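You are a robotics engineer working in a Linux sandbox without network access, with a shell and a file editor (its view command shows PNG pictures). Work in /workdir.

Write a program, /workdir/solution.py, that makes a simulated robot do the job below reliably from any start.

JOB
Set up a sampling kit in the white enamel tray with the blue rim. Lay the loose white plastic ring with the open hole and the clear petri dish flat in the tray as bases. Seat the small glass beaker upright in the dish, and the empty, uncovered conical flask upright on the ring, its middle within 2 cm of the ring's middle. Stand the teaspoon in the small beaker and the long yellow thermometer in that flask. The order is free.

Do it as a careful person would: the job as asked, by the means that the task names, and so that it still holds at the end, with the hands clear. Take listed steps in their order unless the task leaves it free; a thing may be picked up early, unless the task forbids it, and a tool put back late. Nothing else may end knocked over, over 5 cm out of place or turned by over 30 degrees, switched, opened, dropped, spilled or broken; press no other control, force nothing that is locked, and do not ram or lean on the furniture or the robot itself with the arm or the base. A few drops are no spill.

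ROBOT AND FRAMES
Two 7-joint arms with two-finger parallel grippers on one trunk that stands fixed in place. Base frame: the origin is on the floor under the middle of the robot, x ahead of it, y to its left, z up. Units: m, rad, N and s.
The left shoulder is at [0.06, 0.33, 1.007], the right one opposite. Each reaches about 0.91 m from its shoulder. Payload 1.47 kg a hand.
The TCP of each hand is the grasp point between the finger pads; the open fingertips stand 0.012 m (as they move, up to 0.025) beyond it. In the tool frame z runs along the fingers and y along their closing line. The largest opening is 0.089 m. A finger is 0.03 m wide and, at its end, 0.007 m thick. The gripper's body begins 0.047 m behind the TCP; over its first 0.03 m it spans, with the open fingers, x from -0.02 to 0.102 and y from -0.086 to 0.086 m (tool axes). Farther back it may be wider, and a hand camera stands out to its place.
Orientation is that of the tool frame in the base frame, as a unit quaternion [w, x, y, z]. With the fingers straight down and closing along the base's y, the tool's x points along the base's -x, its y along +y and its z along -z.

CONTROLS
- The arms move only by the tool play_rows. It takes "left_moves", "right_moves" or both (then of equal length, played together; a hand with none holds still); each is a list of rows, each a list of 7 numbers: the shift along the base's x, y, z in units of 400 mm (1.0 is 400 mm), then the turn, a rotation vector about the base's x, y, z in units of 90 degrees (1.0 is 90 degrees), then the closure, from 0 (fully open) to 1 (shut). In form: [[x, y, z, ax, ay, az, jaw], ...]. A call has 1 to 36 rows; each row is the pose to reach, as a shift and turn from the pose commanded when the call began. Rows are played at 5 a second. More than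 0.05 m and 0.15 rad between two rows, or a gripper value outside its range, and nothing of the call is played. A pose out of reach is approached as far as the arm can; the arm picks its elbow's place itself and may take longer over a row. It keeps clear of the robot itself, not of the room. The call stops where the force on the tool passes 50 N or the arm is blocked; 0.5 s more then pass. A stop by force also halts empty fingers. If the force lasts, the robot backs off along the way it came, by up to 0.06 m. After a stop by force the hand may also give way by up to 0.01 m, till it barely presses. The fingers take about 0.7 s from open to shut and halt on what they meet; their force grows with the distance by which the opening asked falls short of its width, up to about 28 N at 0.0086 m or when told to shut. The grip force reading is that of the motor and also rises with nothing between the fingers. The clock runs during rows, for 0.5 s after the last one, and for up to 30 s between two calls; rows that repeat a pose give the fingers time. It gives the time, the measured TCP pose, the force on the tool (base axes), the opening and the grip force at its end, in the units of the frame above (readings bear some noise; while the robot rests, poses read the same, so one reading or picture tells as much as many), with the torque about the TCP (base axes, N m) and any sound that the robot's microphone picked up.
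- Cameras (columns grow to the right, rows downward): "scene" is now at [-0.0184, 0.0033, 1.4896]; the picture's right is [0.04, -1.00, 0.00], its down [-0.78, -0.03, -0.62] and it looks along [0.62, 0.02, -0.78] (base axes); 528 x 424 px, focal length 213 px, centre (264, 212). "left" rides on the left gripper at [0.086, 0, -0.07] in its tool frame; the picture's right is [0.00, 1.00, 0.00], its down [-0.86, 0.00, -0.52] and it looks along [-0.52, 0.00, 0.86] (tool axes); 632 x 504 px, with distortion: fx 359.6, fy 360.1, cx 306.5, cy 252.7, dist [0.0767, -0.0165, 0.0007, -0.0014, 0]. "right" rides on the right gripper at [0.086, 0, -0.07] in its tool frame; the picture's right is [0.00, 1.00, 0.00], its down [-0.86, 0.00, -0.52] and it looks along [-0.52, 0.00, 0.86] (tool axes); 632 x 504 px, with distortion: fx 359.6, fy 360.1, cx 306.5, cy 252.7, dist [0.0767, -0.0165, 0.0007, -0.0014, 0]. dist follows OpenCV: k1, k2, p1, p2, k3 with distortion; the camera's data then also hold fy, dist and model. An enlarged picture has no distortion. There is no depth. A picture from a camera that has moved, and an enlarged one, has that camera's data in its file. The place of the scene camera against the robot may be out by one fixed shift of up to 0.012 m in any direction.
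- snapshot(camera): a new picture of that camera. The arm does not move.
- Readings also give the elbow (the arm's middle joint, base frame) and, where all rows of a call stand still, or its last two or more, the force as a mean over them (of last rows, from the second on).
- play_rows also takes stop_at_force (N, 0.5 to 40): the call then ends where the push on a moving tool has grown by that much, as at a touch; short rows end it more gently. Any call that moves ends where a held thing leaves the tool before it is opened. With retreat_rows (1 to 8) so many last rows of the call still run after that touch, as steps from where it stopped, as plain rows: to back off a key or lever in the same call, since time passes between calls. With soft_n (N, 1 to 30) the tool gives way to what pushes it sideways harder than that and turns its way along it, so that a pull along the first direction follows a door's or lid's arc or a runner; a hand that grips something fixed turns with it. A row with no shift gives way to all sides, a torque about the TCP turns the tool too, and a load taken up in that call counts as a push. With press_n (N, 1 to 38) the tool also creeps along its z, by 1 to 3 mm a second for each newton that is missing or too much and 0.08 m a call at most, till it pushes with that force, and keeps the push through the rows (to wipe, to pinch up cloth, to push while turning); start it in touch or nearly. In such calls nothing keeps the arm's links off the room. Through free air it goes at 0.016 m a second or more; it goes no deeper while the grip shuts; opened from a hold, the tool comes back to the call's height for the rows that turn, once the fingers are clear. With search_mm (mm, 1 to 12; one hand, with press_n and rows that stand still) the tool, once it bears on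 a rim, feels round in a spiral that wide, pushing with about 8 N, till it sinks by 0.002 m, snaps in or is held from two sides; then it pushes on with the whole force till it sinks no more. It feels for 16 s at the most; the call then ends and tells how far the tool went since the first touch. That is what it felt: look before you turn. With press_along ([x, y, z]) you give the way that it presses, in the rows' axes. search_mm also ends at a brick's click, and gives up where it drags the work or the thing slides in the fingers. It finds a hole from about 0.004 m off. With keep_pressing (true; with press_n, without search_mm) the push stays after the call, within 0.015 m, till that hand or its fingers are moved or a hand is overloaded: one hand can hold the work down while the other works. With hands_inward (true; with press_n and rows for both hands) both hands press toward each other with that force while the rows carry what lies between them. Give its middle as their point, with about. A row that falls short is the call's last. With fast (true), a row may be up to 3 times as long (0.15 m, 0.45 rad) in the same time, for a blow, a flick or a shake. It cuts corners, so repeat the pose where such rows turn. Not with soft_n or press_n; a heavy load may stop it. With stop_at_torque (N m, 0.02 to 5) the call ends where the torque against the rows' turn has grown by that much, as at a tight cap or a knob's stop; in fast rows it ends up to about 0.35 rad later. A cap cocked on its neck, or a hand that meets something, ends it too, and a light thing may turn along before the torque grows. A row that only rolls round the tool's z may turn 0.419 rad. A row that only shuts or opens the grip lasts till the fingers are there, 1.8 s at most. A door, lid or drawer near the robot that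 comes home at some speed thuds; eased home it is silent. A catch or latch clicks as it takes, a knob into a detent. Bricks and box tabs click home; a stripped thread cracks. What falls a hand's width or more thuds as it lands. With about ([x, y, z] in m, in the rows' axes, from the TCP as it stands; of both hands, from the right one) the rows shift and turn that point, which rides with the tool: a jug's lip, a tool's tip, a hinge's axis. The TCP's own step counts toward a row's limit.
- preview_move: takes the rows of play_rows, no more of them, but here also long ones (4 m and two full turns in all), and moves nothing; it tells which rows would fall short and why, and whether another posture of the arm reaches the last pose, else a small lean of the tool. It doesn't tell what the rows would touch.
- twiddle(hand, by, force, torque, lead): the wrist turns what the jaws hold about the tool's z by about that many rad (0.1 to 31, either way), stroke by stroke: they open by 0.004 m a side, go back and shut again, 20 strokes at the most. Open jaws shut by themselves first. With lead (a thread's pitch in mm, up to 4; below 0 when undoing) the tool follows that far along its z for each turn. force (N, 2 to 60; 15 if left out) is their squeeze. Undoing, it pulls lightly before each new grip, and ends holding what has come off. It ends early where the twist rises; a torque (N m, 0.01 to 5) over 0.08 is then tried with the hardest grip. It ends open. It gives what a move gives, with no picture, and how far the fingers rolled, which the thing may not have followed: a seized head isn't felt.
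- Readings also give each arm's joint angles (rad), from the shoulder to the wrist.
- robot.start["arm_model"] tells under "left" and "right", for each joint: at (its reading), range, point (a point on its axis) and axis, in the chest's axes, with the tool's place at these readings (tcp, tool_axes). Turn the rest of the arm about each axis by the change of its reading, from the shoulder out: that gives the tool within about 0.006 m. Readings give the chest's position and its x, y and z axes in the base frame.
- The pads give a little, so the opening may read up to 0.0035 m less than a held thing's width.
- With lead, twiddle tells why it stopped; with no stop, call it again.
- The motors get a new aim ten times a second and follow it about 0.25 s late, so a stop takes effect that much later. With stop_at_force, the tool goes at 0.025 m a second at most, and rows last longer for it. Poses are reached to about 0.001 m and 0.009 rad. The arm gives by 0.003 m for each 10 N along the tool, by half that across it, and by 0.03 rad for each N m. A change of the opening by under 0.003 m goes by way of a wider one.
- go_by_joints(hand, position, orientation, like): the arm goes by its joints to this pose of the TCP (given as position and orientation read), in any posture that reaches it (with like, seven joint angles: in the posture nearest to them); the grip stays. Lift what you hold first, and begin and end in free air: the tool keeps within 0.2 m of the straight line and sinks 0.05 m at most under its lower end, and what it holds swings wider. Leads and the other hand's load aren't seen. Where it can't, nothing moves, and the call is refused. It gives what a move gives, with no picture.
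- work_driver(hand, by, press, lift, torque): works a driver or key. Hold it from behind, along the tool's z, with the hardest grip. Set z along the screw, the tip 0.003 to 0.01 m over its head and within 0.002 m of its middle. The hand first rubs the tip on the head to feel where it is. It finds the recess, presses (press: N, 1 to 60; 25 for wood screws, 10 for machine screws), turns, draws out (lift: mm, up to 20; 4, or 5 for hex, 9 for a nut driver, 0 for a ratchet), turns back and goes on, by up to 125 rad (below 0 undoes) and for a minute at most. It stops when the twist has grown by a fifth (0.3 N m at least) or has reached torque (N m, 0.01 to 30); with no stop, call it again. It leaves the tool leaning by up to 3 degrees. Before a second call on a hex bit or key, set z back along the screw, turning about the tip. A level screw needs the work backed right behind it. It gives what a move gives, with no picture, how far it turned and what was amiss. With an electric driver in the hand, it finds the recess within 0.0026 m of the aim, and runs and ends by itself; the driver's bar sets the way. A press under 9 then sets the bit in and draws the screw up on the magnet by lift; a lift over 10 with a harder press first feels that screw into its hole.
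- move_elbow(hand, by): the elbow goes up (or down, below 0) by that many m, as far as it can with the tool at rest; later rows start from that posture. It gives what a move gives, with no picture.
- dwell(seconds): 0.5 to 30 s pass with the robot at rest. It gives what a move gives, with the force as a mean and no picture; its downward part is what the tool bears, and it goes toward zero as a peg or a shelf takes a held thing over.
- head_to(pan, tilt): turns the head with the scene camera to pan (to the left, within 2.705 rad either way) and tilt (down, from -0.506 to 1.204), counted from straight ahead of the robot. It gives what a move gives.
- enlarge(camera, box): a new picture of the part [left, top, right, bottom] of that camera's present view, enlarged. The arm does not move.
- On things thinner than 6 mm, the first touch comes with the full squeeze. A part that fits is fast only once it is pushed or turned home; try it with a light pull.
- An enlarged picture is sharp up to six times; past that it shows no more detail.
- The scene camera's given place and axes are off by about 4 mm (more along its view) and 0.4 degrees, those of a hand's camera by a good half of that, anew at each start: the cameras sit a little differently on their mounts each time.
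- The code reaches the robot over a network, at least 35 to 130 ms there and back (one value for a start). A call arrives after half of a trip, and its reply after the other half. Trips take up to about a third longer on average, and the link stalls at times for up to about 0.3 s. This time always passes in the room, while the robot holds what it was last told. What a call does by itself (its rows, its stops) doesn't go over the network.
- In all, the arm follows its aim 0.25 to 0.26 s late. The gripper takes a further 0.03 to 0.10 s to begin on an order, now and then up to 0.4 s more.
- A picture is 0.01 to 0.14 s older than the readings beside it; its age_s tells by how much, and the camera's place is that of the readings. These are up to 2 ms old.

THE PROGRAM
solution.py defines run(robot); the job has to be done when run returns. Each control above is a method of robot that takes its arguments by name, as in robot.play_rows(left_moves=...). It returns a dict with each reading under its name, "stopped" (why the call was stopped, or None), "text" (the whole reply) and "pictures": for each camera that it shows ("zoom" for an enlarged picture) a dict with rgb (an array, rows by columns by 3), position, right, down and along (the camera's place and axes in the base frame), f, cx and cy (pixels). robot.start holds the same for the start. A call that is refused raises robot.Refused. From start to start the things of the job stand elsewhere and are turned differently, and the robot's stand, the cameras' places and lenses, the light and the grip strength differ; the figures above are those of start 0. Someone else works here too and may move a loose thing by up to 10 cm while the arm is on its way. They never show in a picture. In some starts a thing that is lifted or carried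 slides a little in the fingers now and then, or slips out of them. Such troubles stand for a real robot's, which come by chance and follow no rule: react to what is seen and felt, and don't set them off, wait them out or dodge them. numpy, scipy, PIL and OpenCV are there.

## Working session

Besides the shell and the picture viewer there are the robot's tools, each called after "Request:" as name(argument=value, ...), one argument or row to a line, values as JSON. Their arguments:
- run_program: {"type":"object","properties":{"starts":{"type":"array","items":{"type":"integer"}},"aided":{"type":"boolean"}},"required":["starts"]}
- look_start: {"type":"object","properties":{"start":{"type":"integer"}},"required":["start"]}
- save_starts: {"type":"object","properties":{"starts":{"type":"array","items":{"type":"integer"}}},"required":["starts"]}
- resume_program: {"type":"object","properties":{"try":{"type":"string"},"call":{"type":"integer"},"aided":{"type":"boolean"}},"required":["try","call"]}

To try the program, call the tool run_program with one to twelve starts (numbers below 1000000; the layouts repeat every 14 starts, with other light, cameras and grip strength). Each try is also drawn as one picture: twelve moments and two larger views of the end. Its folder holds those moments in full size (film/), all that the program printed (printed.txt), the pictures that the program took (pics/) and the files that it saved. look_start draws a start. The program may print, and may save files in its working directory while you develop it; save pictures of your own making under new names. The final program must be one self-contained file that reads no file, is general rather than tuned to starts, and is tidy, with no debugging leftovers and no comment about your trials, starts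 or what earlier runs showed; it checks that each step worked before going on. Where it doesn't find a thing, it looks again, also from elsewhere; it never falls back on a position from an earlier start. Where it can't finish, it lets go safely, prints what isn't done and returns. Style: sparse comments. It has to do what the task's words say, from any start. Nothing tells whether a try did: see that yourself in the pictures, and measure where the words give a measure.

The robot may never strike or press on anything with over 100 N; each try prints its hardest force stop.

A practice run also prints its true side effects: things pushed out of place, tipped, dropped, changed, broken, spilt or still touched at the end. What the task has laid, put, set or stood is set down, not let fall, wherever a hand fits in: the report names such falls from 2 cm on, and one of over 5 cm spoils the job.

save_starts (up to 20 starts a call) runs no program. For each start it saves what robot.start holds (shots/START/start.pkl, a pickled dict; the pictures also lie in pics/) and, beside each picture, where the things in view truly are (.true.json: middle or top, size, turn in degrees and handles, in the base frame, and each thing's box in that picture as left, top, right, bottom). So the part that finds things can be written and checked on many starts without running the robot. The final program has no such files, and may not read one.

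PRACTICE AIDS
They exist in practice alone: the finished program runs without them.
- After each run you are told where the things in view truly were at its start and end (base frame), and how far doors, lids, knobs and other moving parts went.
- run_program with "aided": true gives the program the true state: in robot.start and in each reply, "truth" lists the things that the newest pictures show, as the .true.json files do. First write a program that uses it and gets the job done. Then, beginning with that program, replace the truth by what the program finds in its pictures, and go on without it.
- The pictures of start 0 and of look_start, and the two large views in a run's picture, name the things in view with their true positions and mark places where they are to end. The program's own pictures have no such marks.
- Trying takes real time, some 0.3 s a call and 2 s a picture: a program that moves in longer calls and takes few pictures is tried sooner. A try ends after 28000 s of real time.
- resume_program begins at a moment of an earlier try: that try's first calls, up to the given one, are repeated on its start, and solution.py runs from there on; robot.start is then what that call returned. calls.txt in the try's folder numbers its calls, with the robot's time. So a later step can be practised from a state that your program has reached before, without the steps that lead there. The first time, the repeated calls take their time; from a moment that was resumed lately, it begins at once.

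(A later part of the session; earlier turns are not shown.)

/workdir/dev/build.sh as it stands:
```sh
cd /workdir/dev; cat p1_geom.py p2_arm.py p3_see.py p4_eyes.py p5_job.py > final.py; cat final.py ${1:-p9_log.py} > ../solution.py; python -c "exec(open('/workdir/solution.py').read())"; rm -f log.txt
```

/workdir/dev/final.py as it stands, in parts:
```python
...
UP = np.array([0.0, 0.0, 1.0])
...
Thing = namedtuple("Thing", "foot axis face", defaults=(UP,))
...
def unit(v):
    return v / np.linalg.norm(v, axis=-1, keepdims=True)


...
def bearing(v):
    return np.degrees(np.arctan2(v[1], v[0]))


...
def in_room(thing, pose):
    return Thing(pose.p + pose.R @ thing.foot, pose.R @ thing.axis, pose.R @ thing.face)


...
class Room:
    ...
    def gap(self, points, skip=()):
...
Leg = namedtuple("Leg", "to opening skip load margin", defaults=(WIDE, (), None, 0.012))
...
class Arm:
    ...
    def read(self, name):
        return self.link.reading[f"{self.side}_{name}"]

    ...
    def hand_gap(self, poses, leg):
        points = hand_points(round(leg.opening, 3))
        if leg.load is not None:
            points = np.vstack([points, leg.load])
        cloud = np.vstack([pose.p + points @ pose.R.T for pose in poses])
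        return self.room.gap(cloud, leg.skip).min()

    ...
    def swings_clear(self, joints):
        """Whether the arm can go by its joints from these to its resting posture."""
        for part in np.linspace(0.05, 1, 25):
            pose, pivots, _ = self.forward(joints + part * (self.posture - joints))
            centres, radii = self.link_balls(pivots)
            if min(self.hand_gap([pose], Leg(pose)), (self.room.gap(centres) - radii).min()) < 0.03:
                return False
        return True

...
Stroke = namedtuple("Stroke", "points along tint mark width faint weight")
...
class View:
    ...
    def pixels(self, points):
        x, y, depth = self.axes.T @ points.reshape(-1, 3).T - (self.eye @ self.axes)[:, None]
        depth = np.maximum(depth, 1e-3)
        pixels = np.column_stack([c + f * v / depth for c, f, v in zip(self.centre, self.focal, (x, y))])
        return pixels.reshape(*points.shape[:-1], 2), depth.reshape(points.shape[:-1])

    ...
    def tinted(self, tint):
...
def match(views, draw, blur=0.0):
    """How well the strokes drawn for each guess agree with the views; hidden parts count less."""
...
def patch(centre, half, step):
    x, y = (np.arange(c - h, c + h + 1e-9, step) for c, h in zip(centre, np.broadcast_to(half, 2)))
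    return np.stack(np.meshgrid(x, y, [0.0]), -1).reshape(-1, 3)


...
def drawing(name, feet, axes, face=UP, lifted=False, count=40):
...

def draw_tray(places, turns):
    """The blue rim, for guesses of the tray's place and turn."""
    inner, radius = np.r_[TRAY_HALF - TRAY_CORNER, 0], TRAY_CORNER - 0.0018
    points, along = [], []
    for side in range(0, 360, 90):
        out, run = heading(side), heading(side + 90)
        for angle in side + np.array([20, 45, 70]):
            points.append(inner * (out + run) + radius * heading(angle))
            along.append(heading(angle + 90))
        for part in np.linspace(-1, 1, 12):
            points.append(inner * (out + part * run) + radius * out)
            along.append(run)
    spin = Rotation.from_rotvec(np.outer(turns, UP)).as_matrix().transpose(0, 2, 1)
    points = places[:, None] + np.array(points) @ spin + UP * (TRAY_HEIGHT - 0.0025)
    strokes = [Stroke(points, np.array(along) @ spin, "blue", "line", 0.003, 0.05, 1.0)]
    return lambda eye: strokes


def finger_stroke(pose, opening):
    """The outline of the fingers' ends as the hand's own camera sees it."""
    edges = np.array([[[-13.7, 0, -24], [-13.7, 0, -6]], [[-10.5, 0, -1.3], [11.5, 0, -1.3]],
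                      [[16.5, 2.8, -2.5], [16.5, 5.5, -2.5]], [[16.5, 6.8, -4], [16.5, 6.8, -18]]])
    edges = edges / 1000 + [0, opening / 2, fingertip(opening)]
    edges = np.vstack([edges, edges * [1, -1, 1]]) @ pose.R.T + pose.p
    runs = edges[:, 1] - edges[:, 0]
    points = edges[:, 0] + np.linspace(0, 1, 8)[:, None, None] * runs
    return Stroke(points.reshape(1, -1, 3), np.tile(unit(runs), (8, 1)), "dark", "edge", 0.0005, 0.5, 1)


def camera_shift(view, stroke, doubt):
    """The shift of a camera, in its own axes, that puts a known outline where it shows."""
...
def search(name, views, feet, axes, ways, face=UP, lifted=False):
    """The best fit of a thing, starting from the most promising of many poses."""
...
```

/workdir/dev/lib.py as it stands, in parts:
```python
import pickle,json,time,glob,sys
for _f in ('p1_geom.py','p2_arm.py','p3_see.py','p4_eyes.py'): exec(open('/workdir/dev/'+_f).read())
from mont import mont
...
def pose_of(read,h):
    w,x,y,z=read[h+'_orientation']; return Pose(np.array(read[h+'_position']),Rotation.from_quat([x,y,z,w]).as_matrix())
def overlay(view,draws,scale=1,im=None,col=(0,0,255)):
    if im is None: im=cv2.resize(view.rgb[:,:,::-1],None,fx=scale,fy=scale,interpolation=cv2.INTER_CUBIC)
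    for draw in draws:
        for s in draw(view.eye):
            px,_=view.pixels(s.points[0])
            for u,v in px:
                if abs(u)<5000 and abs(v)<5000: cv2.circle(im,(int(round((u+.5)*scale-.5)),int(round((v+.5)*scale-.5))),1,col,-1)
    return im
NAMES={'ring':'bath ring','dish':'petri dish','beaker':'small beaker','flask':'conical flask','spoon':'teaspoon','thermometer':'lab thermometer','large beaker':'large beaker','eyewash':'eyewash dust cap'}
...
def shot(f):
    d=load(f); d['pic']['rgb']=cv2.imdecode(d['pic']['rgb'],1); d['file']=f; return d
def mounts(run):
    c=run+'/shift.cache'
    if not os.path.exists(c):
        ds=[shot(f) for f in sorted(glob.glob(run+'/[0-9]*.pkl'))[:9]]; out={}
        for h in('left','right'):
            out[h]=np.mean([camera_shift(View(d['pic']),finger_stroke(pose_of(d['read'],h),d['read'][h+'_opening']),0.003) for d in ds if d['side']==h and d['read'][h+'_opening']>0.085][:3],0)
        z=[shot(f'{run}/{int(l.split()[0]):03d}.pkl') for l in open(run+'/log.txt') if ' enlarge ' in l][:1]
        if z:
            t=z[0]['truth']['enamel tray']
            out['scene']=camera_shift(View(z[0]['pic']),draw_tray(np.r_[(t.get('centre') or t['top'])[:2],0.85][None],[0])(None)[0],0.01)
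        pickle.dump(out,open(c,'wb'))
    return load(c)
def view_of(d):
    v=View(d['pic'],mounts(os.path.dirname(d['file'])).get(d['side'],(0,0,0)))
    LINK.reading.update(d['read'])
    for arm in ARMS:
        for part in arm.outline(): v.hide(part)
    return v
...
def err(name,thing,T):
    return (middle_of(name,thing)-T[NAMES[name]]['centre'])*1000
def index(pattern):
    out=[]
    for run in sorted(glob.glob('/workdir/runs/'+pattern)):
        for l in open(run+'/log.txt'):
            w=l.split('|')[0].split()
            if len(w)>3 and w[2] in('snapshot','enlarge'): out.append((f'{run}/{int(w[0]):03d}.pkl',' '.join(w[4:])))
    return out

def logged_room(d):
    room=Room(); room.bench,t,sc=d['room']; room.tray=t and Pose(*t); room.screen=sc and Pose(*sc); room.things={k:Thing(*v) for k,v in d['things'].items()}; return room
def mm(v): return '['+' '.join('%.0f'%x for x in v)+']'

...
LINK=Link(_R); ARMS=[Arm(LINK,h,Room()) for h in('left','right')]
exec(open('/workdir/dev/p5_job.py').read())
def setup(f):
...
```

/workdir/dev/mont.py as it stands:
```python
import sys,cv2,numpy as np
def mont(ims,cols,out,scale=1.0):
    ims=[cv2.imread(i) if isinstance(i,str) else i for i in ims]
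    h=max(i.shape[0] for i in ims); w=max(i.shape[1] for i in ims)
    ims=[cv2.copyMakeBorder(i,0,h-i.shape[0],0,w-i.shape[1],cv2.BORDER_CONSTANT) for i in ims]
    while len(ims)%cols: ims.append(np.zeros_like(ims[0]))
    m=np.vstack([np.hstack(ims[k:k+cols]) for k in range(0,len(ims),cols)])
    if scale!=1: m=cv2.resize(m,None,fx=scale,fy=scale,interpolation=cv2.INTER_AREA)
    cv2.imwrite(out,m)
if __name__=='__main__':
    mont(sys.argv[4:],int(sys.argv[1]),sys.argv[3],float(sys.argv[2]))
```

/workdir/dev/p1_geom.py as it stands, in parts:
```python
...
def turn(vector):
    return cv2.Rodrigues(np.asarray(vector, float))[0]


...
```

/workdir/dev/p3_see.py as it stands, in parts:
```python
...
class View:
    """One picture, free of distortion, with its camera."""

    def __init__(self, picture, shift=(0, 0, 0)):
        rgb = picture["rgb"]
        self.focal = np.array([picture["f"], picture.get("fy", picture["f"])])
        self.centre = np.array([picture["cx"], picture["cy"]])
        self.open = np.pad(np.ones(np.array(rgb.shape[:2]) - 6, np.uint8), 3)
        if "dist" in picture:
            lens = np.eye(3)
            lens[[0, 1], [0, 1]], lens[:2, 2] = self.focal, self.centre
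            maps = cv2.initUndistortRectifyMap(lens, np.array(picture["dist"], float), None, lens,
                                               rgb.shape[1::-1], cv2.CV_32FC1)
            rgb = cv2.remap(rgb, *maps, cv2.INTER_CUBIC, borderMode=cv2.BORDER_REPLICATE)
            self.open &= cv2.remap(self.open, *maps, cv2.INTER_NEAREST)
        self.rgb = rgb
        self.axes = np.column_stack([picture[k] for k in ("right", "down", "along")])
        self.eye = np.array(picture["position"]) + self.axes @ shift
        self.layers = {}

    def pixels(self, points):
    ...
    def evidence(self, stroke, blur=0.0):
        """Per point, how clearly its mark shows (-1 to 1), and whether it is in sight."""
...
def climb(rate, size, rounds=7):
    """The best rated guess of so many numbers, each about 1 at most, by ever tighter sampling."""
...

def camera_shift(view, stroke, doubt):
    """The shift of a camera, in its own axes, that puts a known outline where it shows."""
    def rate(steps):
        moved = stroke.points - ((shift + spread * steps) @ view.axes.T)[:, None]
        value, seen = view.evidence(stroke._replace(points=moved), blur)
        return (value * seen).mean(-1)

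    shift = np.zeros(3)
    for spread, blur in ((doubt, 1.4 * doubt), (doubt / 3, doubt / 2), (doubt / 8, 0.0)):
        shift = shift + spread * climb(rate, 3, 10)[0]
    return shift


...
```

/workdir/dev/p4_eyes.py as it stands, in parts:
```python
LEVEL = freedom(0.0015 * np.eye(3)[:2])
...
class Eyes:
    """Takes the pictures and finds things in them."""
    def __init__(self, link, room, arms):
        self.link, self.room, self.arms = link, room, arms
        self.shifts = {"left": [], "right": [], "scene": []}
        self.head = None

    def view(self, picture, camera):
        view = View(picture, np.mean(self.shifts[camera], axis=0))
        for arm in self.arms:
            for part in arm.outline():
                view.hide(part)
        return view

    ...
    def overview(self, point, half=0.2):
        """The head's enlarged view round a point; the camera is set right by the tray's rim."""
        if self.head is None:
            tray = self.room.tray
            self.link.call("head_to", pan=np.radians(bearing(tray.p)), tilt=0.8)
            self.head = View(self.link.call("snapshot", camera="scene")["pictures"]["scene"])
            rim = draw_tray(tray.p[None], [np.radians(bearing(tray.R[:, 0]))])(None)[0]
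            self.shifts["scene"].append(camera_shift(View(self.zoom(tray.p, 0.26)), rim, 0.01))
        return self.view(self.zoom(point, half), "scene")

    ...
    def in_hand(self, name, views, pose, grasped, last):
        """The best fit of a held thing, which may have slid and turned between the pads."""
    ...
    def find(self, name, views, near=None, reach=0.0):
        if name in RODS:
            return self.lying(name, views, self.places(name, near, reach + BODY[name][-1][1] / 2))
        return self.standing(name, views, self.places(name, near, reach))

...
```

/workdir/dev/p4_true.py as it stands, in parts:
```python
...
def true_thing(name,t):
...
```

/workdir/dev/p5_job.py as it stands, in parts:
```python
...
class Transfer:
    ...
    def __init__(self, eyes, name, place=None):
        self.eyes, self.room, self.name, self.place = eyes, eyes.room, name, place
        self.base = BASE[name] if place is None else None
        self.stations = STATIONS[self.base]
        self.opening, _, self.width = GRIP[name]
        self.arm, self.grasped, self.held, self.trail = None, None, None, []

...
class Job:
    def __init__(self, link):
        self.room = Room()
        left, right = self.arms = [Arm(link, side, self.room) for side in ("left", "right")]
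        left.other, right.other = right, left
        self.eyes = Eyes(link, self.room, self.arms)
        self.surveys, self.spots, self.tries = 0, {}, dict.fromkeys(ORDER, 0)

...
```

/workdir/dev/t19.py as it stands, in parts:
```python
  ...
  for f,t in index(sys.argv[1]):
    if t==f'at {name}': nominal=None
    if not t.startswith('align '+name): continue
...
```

View /workdir/pics/a.png

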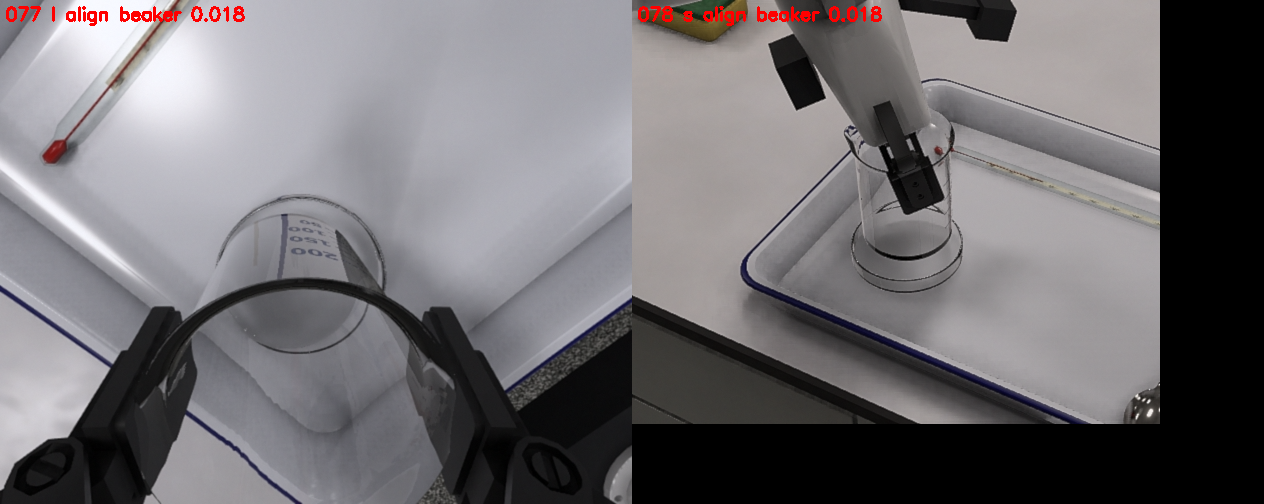

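```bash
cd /workdir/dev; cat > t24.py <<'EOF'
exec(open('lib.py').read())
ims=[]
for f in sys.argv[1:]:
    d=shot('/workdir/runs/'+f+'.pkl'); v=view_of(d); room=logged_room(d); T=d['truth']; pose=pose_of(d['read'],d['arm'])
    b=in_room(Thing(*d['held']),pose); dish=room.things['dish']; td=Thing(np.array(T['petri dish']['centre'])-0.007*UP,UP)
    print(T['small beaker'],T['petri dish']['centre'],dish.foot,b)
    c,dep=v.pixels(dish.foot+0.04*UP); k=4 if d['side']=='scene' else 2.4
    im=overlay(v,[drawing('beaker',b.foot[None],b.axis[None],lifted=True)],k)
    im=overlay(v,[drawing('dish',dish.foot[None],UP[None],lifted=True)],k,im,(0,255,0))
    im=overlay(v,[drawing('dish',td.foot[None],UP[None],lifted=True)],k,im,(255,0,0))
    ims.append(cv2.getRectSubPix(im,(760,800),tuple(map(float,c*k))))
mont(ims,2,'/workdir/pics/a.png',1)
EOF
python t24.py 011_start3/077 011_start3/078
```

```text
{'name': 'small beaker', 'centre': [0.521, 0.412, 0.922], 'size': [0.077, 0.075, 0.096], 'yaw': -71.0, 'tilt': 2, 'foot_top_z': [0.872, 0.972]} [0.516, 0.411, 0.861] [0.52   0.4113 0.8537] Thing(foot=array([0.5204, 0.4106, 0.8779]), axis=array([ 0.0007, -0.0007,  1.    ]), face=array([0.0281, 0.0263, 0.9993]))
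{'name': 'small beaker', 'centre': [0.521, 0.412, 0.922], 'size': [0.077, 0.075, 0.096], 'yaw': -71.0, 'tilt': 2, 'foot_top_z': [0.872, 0.972]} [0.516, 0.411, 0.861] [0.52   0.4113 0.8537] Thing(foot=array([0.5204, 0.4106, 0.8779]), axis=array([ 0.0007, -0.0007,  1.    ]), face=array([0.0281, 0.0263, 0.9993]))
```

View /workdir/pics/a.png

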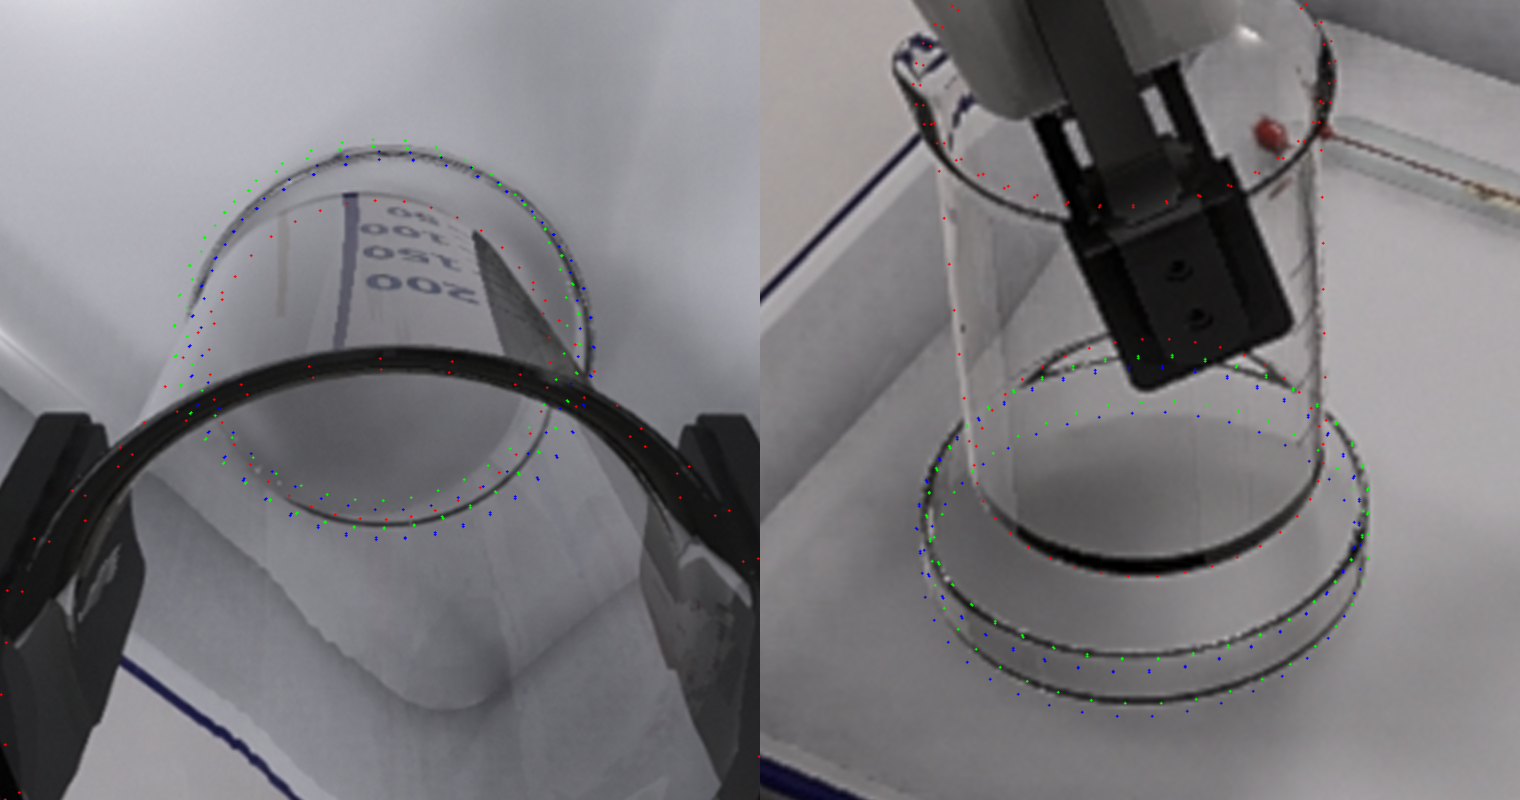

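```bash
cd /workdir/dev; cat > t25.py <<'EOF'
exec(open('lib.py').read())
for run in sorted(glob.glob('/workdir/runs/01[01]*')):
    out=run[14:]+' '+mm(mounts(run)['scene']*1000)+' |'
    for f,t in index(os.path.basename(run)):
        if not (t.startswith('put') or t.startswith('survey')): continue
        d=shot(f)
        if d['side']!='scene' or d['pic']['f']<250: continue
        v=view_of(d); T=d['truth']; s=''
        for name in('dish','ring'):
            th=true_thing(name,T[NAMES[name]]); fit=search(name,[v],patch(th.foot[:2],0.008,0.002)+th.foot[2]*UP,UP,LEVEL)
            if fit.score>0.35: s+=f' {name[0]}'+mm((fit.thing.foot-th.foot)[:2]*1000)
        tr=T['enamel tray']; tp=np.r_[(tr.get('centre') or tr['top'])[:2],0.85]
        if t.startswith('survey') and d['pic']['f']<900: s+=' shift'+mm(1000*camera_shift(v,draw_tray(tp[None],[0])(None)[0],0.005))
        out+=s
        if len(out)>230: break
    print(out,flush=True)
EOF
python t25.py
```

```text
010_start0 [7 8 5] | d[3 1] d[1 0] d[1 0] d[1 0] r[2 -1] d[1 1] r[2 -0] shift[0 -0 1] d[1 1] r[1 -0] shift[0 0 1] d[1 1] r[1 -1] shift[0 -0 1] d[0 1] r[1 -0] shift[0 -0 1] d[1 1] r[1 -1] shift[0 0 1]
010_start2 [1 8 8] | d[4 1] d[2 0] d[9 4] d[4 1] r[1 -0] d[9 4] r[0 0] shift[-0 0 0] d[9 4] r[0 0] shift[0 0 -0] d[9 3] r[0 0] shift[0 0 1] d[9 4] r[1 0] shift[-0 0 0] d[9 3] r[0 0] shift[-0 0 1]
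010_start3 [-6 12 1] | d[7 1] d[7 2] shift[0 -0 -0] d[6 1] d[8 2] shift[0 -0 -0] d[8 2] shift[0 -0 -0] d[8 2] shift[0 -0 -1] d[8 2] shift[0 -0 -0]
011_start0 [7 8 5] | d[2 1] d[1 -0] d[2 1] d[-6 -5] r[2 -0] d[-6 -5] r[1 -0] d[2 1] r[1 -0] d[1 0] r[0 0] shift[0 -0 1] d[2 1] r[1 -0]
011_start1 [10 6 11] | d[1 1]
011_start2 [1 8 8] | d[3 1] d[2 0] d[3 0] d[-4 -4] r[2 -0] d[-4 -4] r[1 0] d[-5 -2] r[1 0] d[2 0] r[1 -0] shift[-0 0 -0] d[2 -0] r[1 -0]
011_start3 [-6 12 1] | d[4 1] d[5 2] shift[0 -0 0] d[4 1] shift[0 -0 -0] d[4 2] shift[-0 -0 -1] d[4 2] r[3 1] d[4 2] r[2 0] d[4 2] r[2 1] d[3 1] r[2 1] d[4 1] r[2 0] shift[-0 -0 -1] d[5 2] r[2 1] d[4 1] r[2 0] shift[0 -0 -1] d[4 2]
```

```bash
cd /workdir/dev; cat > ed.py <<'EOF'
def sub(path, old, new):
    s=open(path).read(); assert s.count(old)==1,(path,old,s.count(old)); open(path,'w').write(s.replace(old,new))
G,A,S,E,J,L='p1_geom.py','p2_arm.py','p3_see.py','p4_eyes.py','p5_job.py','p9_log.py'
EOF
python - <<'EOF'
from ed import *
sub(S,'def __init__(self, picture, shift=(0, 0, 0)):','def __init__(self, picture, fault=(0, 0, 0, 0)):')
sub(S,'''        self.axes = np.column_stack([picture[k] for k in ("right", "down", "along")])
        self.eye = np.array(picture["position"]) + self.axes @ shift
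''','''        axes = np.column_stack([picture[k] for k in ("right", "down", "along")])
        self.eye = np.array(picture["position"]) + axes @ fault[:3]
        self.axes = axes @ turn(fault[3] * UP)
''')
sub(S,'''def camera_shift(view, stroke, doubt):
    """The shift of a camera, in its own axes, that puts a known outline where it shows."""
    def rate(steps):
        moved = stroke.points - ((shift + spread * steps) @ view.axes.T)[:, None]
        value, seen = view.evidence(stroke._replace(points=moved), blur)
        return (value * seen).mean(-1)

    shift = np.zeros(3)
    for spread, blur in ((doubt, 1.4 * doubt), (doubt / 3, doubt / 2), (doubt / 8, 0.0)):
        shift = shift + spread * climb(rate, 3, 10)[0]
    return shift
''','''def camera_fault(view, stroke, doubt):
    """The shift in its own axes and the roll of a camera that put a known outline where it shows."""
    def rate(steps):
        faults = fault + spread * steps
        moved = stroke.points - (faults[:, :3] @ view.axes.T)[:, None] - faults[:, 3, None, None] * rolled
        value, seen = view.evidence(stroke._replace(points=moved), blur)
        return (value * seen).mean(-1)

    fault, rolled = np.zeros(4), np.cross(view.axes[:, 2], stroke.points - view.eye)
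    for shift, blur in ((doubt, 1.4 * doubt), (doubt / 3, doubt / 2), (doubt / 8, 0.0)):
        spread = np.array([shift, shift, shift, 0.003])
        fault = fault + spread * climb(rate, 4, 10)[0]
    return fault
''')
s=open(E).read().replace('camera_shift','camera_fault').replace('self.shifts','self.faults'); open(E,'w').write(s)
s=open('lib.py').read().replace('camera_shift','camera_fault').replace('(0,0,0)','(0,0,0,0)').replace('shift.cache','fault.cache')
s=s.replace("""if ' enlarge ' in l][:1]""","""if ' enlarge ' in l and 'survey' in l]; z=[d for d in z if d['pic']['f']<750][-1:]""").replace("camera_fault(View(z[0]['pic']),draw_tray","camera_fault(View(z[0]['pic']),draw_tray")
open('lib.py','w').write(s)
s=open('t25.py').read().replace('camera_shift','camera_fault').replace("mm(mounts(run)['scene']*1000)","' '.join(mm(v*1000) for v in mounts(run).values())").replace("        if t.startswith('survey') and d['pic']['f']<900:","        if 0:").replace("for name in('dish','ring')","for name in('dish','ring','beaker','flask')").replace("if not (t.startswith('put') or t.startswith('survey'))","if not t.startswith('survey')").replace('01[01]*','01[01]*[023]');open('t25.py','w').write(s)
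EOF
python t25.py
```

```text
010_start0 [-0 -1 -0 4] [3 -1 3 -2] | d[-0 7] r[9 9] b[6 12] d[-0 7] r[8 9] b[6 12] d[-1 8] r[8 10] b[6 12] d[-0 8] r[8 10] b[6 12] d[-1 9] r[8 10] b[6 12]
010_start2 [-0 -1 2 -0] [2 -2 4 -6] [1 9 8 -6] | d[8 3] r[1 0] b[1 1] d[8 3] r[1 0] b[1 1] d[1 1] r[1 0] b[1 1] d[8 3] r[1 0] b[-0 0] d[8 3] r[0 -0] b[1 0]
010_start3 [1 0 2 -9] [-2 3 -0 3] | b[17 2] b[14 -2]
011_start0 [0 -1 0 1] [2 -1 3 -3] | r[8 10] b[8 13] f[9 9] b[8 11] r[8 9] f[8 8]
011_start2 [0 -1 2 -2] [3 -2 4 -5] [1 9 8 -6] | d[1 0] r[1 0] b[1 1] f[0 -0] d[-7 -4] b[1 1] r[1 -0] f[0 -1]
011_start3 [1 0 2 -1] [-1 3 -0 2] | r[3 8] b[18 5] f[5 -4] d[12 -1] b[18 2] r[3 -5] b[22 5] r[3 8] b[17 6] d[12 -2] r[5 -6] b[19 3] r[4 8] b[17 5] d[12 -2] b[25 10] r[3 -5] b[21 5] r[3 8] b[17 4] d[12 -1] b[18 3] r[3 -5] b[22 5]
```

```bash
cd /workdir/dev; sed -i "s/z=\[d for d in z if d\['pic'\]\['f'\]<750\]\[-1:\]/z=sorted(z[::-1],key=lambda d:round(d['pic']['f'],-2))[:1]/" lib.py; rm ../runs/*/fault.cache; python t25.py
```

```text
010_start0 [-0 -1 -0 4] [3 -1 3 -2] [7 8 6 3] | d[1 1] r[2 -0] b[-1 -1] d[1 1] r[1 -0] b[0 -1] d[1 1] r[1 -0] b[2 -1] d[1 1] r[1 -0] b[1 -1] d[1 1] r[1 -0] b[0 -1]
010_start2 [-0 -1 2 -0] [2 -2 4 -6] [1 9 8 -6] | d[8 3] r[1 0] b[1 1] d[8 3] r[1 0] b[1 1] d[1 1] r[1 0] b[1 1] d[8 3] r[1 0] b[-0 0] d[8 3] r[0 -0] b[1 0]
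010_start3 [1 0 2 -9] [-2 3 -0 3] [-6 12 -2 -8] | d[10 1] d[10 2] d[8 2] b[9 1] d[10 2] b[8 1] d[8 2] b[9 0] d[11 2] b[8 1]
011_start0 [0 -1 0 1] [2 -1 3 -3] [7 8 5 3] | d[2 -0] r[1 -1] b[1 -1] f[1 -1] d[3 1] b[2 -1] r[1 -1] f[1 -2]
011_start2 [0 -1 2 -2] [3 -2 4 -5] [1 9 8 -6] | d[1 0] r[1 0] b[1 1] f[0 -0] d[-7 -4] b[1 1] r[1 -0] f[0 -1]
011_start3 [1 0 2 -1] [-1 3 -0 2] [-6 12 -2 -9] | d[4 2] d[4 2] d[4 2] d[4 2] r[4 0] b[4 3] f[3 2] d[4 2] b[6 4] r[4 1] b[2 2] f[2 1] d[3 2] r[4 1] b[4 3] f[3 2] d[4 2] b[6 4] r[4 1] b[2 2] f[3 2] d[3 2] r[4 1] b[4 4] f[3 2] d[4 2] b[6 4]
```

```bash
cd /workdir/dev; cat > t26.py <<'EOF'
exec(open('lib.py').read())
f=[f for f,t in index('011_start3') if t=='survey 6'][4]
d=shot(f); v=view_of(d); T=d['truth']; print(f,d['pic']['f'],T['enamel tray'],d['room'],d['pic']['position'])
tr=T['enamel tray']; tp=np.r_[(tr.get('centre') or tr['top'])[:2],0.85]
dr=[draw_tray(tp[None],[0])]+[drawing(n,true_thing(n,T[NAMES[n]]).foot[None],UP[None]) for n in('ring','dish','beaker')]
im=overlay(v,dr,3.5); cv2.imwrite('/workdir/pics/a.png',im[250:1350,100:1750])
EOF
python t26.py
```

```text
/workdir/runs/011_start3/315.pkl 797.3 {'name': 'enamel tray', 'centre': [0.551, 0.301, 0.868], 'size': [0.28, 0.388, 0.036], 'yaw': 180.0, 'tilt': 0, 'foot_top_z': [0.85, 0.886]} (np.float64(0.8497471744205468), (array([0.5516, 0.3007, 0.8497]), array([[ 1.    ,  0.0015,  0.    ],
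       [-0.0015,  1.    ,  0.    ],
       [ 0.    ,  0.    ,  1.    ]])), (array([ 0.632 , -0.3123,  0.9497]), array([[ 1., -0.,  0.],
       [ 0.,  1.,  0.],
       [ 0.,  0.,  1.]]))) [-0.023   0.0427  1.4984]
```

View /workdir/pics/a.png

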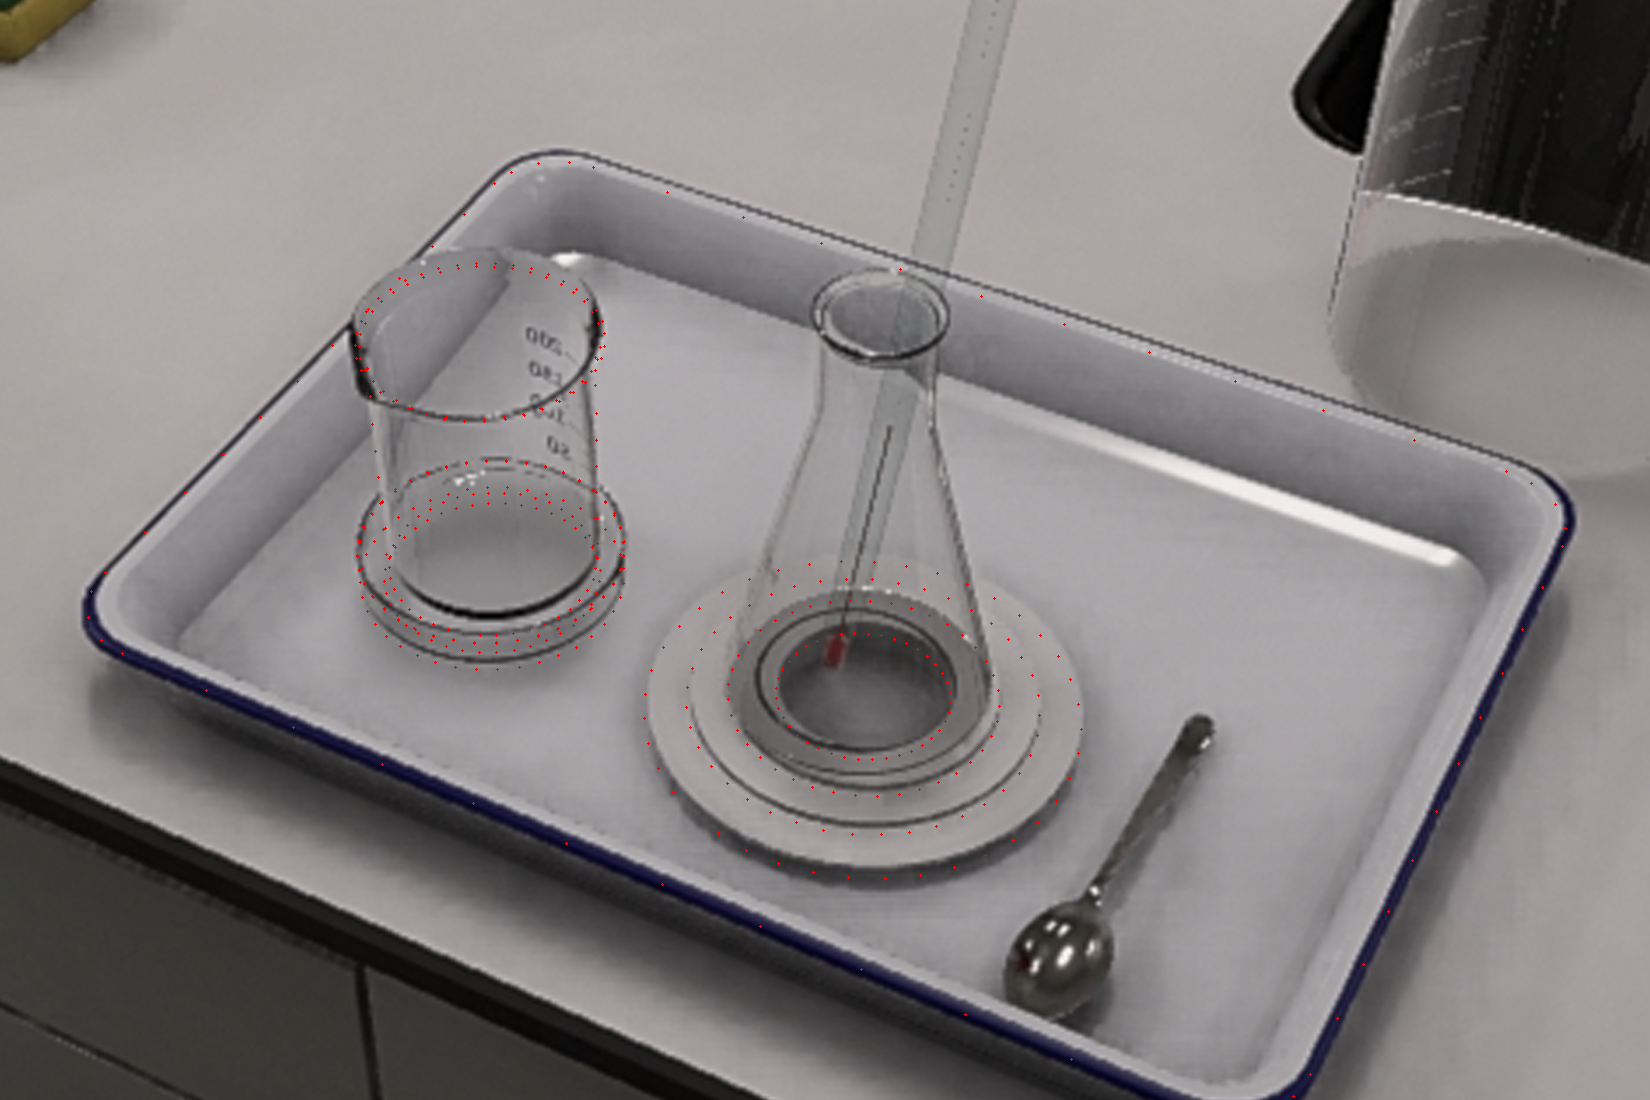

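```bash
cd /workdir/dev; export OMP_NUM_THREADS=1; cat > t27.py <<'EOF'
exec(open('lib.py').read())
rows=[]
for run in sorted(glob.glob('/workdir/runs/008*')):
    for f,t in index(os.path.basename(run))[:4]:
        d=shot(f); v=view_of(d); T=d['truth']; tr=T['enamel tray']; tp=np.r_[(tr.get('centre') or tr['top'])[:2],0.85]
        s=draw_tray(tp[None],[0])(None)[0]; P=s.points[0]; A=s.along[0]; out=np.cross(A,UP)
        ray=unit(v.eye-P); n=unit(np.cross(A,ray)); n*=np.sign((n*out).sum(1))[:,None]
        offs=np.arange(-0.007,0.00701,0.00025)
        pts=P[None]+offs[:,None,None]*n[None]
        px,dep=v.pixels(pts); img=v.tinted('dark').astype(np.float32); blue=v.tinted('blue').astype(np.float32)
        prof=cv2.remap(img,px.astype(np.float32),None,cv2.INTER_CUBIC); pb=cv2.remap(blue,px.astype(np.float32),None,cv2.INTER_CUBIC)
        ok=cv2.remap(v.open,px.astype(np.float32),None,cv2.INTER_NEAREST).all(0)
        for i in np.flatnonzero(ok):
            p=prof[:,i]; base=max(p[:4].mean(),p[-4:].mean()); w=np.maximum(p-base-0.3*(p.max()-base),0)
            if p.max()-base<0.15 or abs(p[:4].mean()-p[-4:].mean())>0.35 or dep[0,i]>0.65: continue
            q=pb[:,i]; wb=np.maximum(q-(q.max()+np.median(q))/2,0)
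            rows.append([(w*offs).sum()/w.sum(),(wb*offs).sum()/wb.sum(),ray[i]@out[i]/np.hypot(ray[i]@out[i],ray[i,2]),n[i]@out[i],n[i,2],(w>0).sum()*0.00025,abs(out[i,0])>0.99,abs(out[i,1])>0.99])
R=np.array(rows); print(len(R))
for lo in np.arange(-1,1,0.2):
    for k,nm in((6,'x'),(7,'y')):
        m=(R[:,2]>=lo)&(R[:,2]<lo+0.2)&(R[:,k]>0)
        if m.sum()>5: print('facing %.1f'%(lo+0.1),nm,m.sum(),'dark %.1f+-%.1f blue %.1f width %.1f'%(1000*np.median(R[m,0]),1000*R[m,0].std(),1000*np.median(R[m,1]),1000*np.median(R[m,5])),'n',R[m,3].mean().round(2),R[m,4].mean().round(2))
EOF
python t27.py
```

```text
876
facing -0.5 x 172 dark 0.6+-0.7 blue 0.6 width 2.5 n 0.88 0.46
facing -0.5 y 121 dark -0.4+-0.9 blue -0.5 width 2.5 n 0.87 0.49
facing -0.3 x 169 dark 0.6+-1.1 blue 0.5 width 2.8 n 0.95 0.3
facing -0.3 y 104 dark -0.8+-0.8 blue -0.9 width 2.8 n 0.94 0.33
facing -0.1 x 70 dark 1.3+-1.3 blue 1.3 width 3.0 n 0.99 0.15
facing -0.1 y 30 dark 0.4+-0.7 blue 0.2 width 3.3 n 0.99 0.13
facing 0.1 y 11 dark 0.1+-0.6 blue -0.1 width 3.5 n 1.0 -0.05
```

```bash
cd /workdir/dev; export OMP_NUM_THREADS=1; python - <<'EOF'
from ed import *
sub(S,'''def camera_fault(view, stroke, doubt):
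    """The shift in its own axes and the roll of a camera that put a known outline where it shows."""
    def rate(steps):
        faults = fault + spread * steps
        moved = stroke.points - (faults[:, :3] @ view.axes.T)[:, None] - faults[:, 3, None, None] * rolled
        value, seen = view.evidence(stroke._replace(points=moved), blur)
        return (value * seen).mean(-1)

    fault, rolled = np.zeros(4), np.cross(view.axes[:, 2], stroke.points - view.eye)
''','''def camera_fault(view, strokes, doubt):
    """The shift in its own axes and the roll of a camera that put known strokes where they show."""
    def rate(steps):
        faults = (fault + spread * steps)[:, None]
        moved = [stroke._replace(points=stroke.points - faults[..., :3] @ view.axes.T
                                 - faults[..., 3:] * np.cross(view.axes[:, 2], stroke.points - view.eye))
                 for stroke in strokes]
        return match([view], lambda eye: moved, blur)

    fault = np.zeros(4)
''')
sub(S,'''    strokes = [Stroke(points, np.array(along) @ spin, "blue", "line", 0.003, 0.05, 1.0)]
    return lambda eye: strokes
''','''    strokes = [Stroke(points, np.array(along) @ spin, tint, "line", 0.003, 0.05, 1.0) for tint in tints]
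    return lambda eye: strokes
''')
sub(S,'def draw_tray(places, turns):','def draw_tray(places, turns, tints=("blue",)):')
sub(S,'def finger_stroke(','def finger_strokes(')
sub(S,'''    return Stroke(points.reshape(1, -1, 3), np.tile(unit(runs), (8, 1)), "dark", "edge", 0.0005, 0.5, 1)''','''    return [Stroke(points.reshape(1, -1, 3), np.tile(unit(runs), (8, 1)), "dark", "edge", 0.0005, 0.5, 1)]''')
sub(E,'finger_stroke(','finger_strokes(')
sub(E,'[np.radians(bearing(tray.R[:, 0]))])(None)[0]','[np.radians(bearing(tray.R[:, 0]))], ("blue", "dark"))(None)')
s=open('lib.py').read().replace('finger_stroke(','finger_strokes(').replace("[0])(None)[0],0.01)","[0],('blue','dark'))(None),0.01)"); open('lib.py','w').write(s)
EOF
rm ../runs/*/fault.cache; python t25.py | cut -c1-200
```

```text
010_start0 [-0 -1 -0 4] [3 -1 3 -2] [7 8 6 3] | d[1 0] r[2 -0] b[1 -1] d[1 0] r[1 -0] b[1 -1] d[1 0] r[1 -0] b[1 -1] d[1 1] r[1 -0] b[1 -1] d[1 0] r[1 -0] b[0 -1]
010_start2 [-0 -1 2 -0] [2 -2 4 -6] [1 9 8 -5] | d[8 3] r[1 0] b[1 1] d[8 3] r[1 0] b[1 1] d[1 0] r[0 0] b[1 1] d[8 3] r[1 0] b[-0 0] d[8 3] r[0 0] b[1 0]
010_start3 [1 0 2 -9] [-2 3 -0 3] [-6 13 3 -5] | d[7 3] d[6 2] d[7 3] b[5 1] d[8 3] b[5 1] d[6 3] b[5 1] d[6 2] b[5 1]
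011_start0 [0 -1 0 1] [2 -1 3 -3] [8 8 6 5] | d[2 -0] r[1 -1] b[1 -1] f[1 -1] d[3 0] b[2 -1] r[1 -1] f[1 -2]
011_start2 [0 -1 2 -2] [3 -2 4 -5] [1 9 8 -3] | d[8 4] r[0 -0] b[2 1] f[-0 -0] d[-6 -4] b[2 1] r[1 -0] f[-0 -1]
011_start3 [1 0 2 -1] [-1 3 -0 2] [-6 13 2 -2] | d[4 1] d[3 1] d[3 1] d[3 1] r[1 0] b[3 2] f[0 1] d[3 1] b[0 0] r[1 1] b[0 -0] f[-0 1] d[2 1] r[1 0] b[2 2] f[0 1] d[3 1] b[0 -0] r[2 1] b[1 -0] f[0 1] 
```

```bash
cd /workdir/dev; export OMP_NUM_THREADS=1; python - <<'EOF'
from ed import *
sub(S,'''    for shift, blur in ((doubt, 1.4 * doubt), (doubt / 3, doubt / 2), (doubt / 8, 0.0)):
        spread = np.array([shift, shift, shift, 0.003])
''','''    for shift, blur in ((doubt, 1.4 * doubt), (doubt / 3, doubt / 2), (doubt / 8, 0.0)):
        spread = np.array([shift, shift, shift, roll])
''')
sub(S,'def camera_fault(view, strokes, doubt):','def camera_fault(view, strokes, doubt, roll=0.0):')
sub(E,'rim, 0.01))','rim, 0.01, 0.003))')
s=open('lib.py').read().replace("(None),0.01)","(None),0.01,0.003)"); open('lib.py','w').write(s)
sub(A,'''            if min(self.hand_gap([pose], Leg(pose)), (self.room.gap(centres) - radii).min()) < 0.03:''','''            if min(self.hand_gap([pose], Leg(pose)), (self.room.gap(centres) - radii).min()) < 0.02:''')
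EOF
rm ../runs/*/fault.cache
cat > t28.py <<'EOF'
exec(open('lib.py').read())
name='beaker'; own=None; nominal={}; n=0
for f,t in index(sys.argv[1]):
    if t==f'at {name}': nominal=None; n=0
    if not t.startswith('align '+name): continue
    d=shot(f)
    if d['side']!='scene': own=view_of(d); nominal=nominal or Thing(*d['held']); continue
    n+=1
    if n>4: continue
    v=view_of(d); room=logged_room(d); eyes=Eyes(None,room,[]); pose=pose_of(d['read'],d['arm']); T=d['truth']
    fit=eyes.in_hand(name,[own,v],pose,nominal,nominal); nom=in_room(nominal,pose)
    out=f"{f[14:-4]} {t[12:]} {fit.score:.2f} {mm(err(name,fit.thing,T))} ax{mm(np.degrees(fit.thing.axis[:2]))} nom {mm(err(name,nom,T))} ax{mm(np.degrees(nom.axis[:2]))} true t{T['small beaker']['tilt']} | dish"
    for vs in([own],[v],[own,v]):
        fd=eyes.find('dish',vs,room.things['dish'].foot,0.02); out+=f" {fd.score:.2f}{mm(err('dish',fd.thing,T)[:2])}"
    print(out,flush=True)
EOF
python t28.py '011_start[02]' > /tmp/a & python t28.py 011_start3; wait; cat /tmp/a
```

```text
011_start3/068  0.055 0.46 [-0 -0 1] ax[-0 -0] nom [-2 -2 3] ax[0 0] true t4 | dish 0.30[1 0] 0.43[4 1] 0.34[2 0]
011_start3/071  0.055 0.50 [1 -0 0] ax[-2 0] nom [-2 -2 3] ax[1 1] true t3 | dish 0.33[0 0] 0.41[2 0] 0.34[0 0]
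011_start3/075  0.018 0.51 [-2 -2 2] ax[-2 -1] nom [-3 -3 3] ax[1 1] true t3 | dish 0.26[1 -1] 0.39[3 1] 0.30[2 0]
011_start3/078  0.018 0.49 [-2 -1 2] ax[2 1] nom [-2 -2 3] ax[2 2] true t2 | dish 0.27[2 -1] 0.40[2 1] 0.31[2 -0]
011_start3/154  0.055 0.20 [-15 28 14] ax[2 -1] nom [-14 22 14] ax[-0 -0] true t33 | dish 0.28[4 -2] 0.48[3 1] 0.32[3 0]
011_start3/157  0.055 0.17 [-12 24 22] ax[9 -10] nom [-12 20 19] ax[9 -9] true t20 | dish 0.28[3 -8] 0.46[2 -0] 0.25[2 -0]
011_start3/160  0.055 0.26 [-5 10 -9] ax[4 -2] nom [-15 22 14] ax[0 -1] true t32 | dish 0.29[4 -3] 0.46[2 1] 0.33[3 0]
011_start3/166  0.055 0.18 [-16 26 14] ax[2 -1] nom [-15 21 13] ax[-1 -0] true t33 | dish 0.31[1 -3] 0.50[3 1] 0.34[3 1]
011_start3/277  0.055 0.52 [-0 -0 2] ax[-1 -1] nom [-3 -1 -1] ax[0 -0] true t3 | dish 0.32[-1 0] 0.43[2 1] 0.34[1 1]
011_start3/280  0.055 0.50 [-2 -1 0] ax[1 0] nom [-3 -1 -2] ax[0 0] true t2 | dish 0.35[-1 1] 0.41[2 1] 0.35[-1 0]
011_start3/284  0.018 0.53 [-1 -1 3] ax[-0 -1] nom [-2 -1 -1] ax[0 0] true t2 | dish 0.28[1 -1] 0.39[3 1] 0.30[2 1]
011_start0/048  0.055 0.48 [1 -2 1] ax[0 1] nom [0 -0 -1] ax[0 0] true t0 | dish 0.38[1 0] 0.45[2 0] 0.39[1 0]
011_start0/052  0.018 0.47 [1 -1 -0] ax[0 -2] nom [-0 0 -0] ax[0 -1] true t1 | dish 0.27[1 -2] 0.47[3 0] 0.33[2 -0]
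011_start2/048  0.055 0.45 [1 -1 3] ax[-0 -0] nom [-0 1 0] ax[0 -0] true t0 | dish 0.34[-0 1] 0.46[1 1] 0.38[-0 1]
011_start2/051  0.055 0.46 [1 -0 0] ax[-1 1] nom [-1 1 1] ax[0 2] true t1 | dish 0.40[-0 1] 0.48[1 0] 0.40[-0 1]
011_start2/055  0.018 0.47 [1 -1 2] ax[0 -1] nom [-0 1 1] ax[0 0] true t0 | dish 0.30[0 -1] 0.46[2 1] 0.34[0 -1]
```

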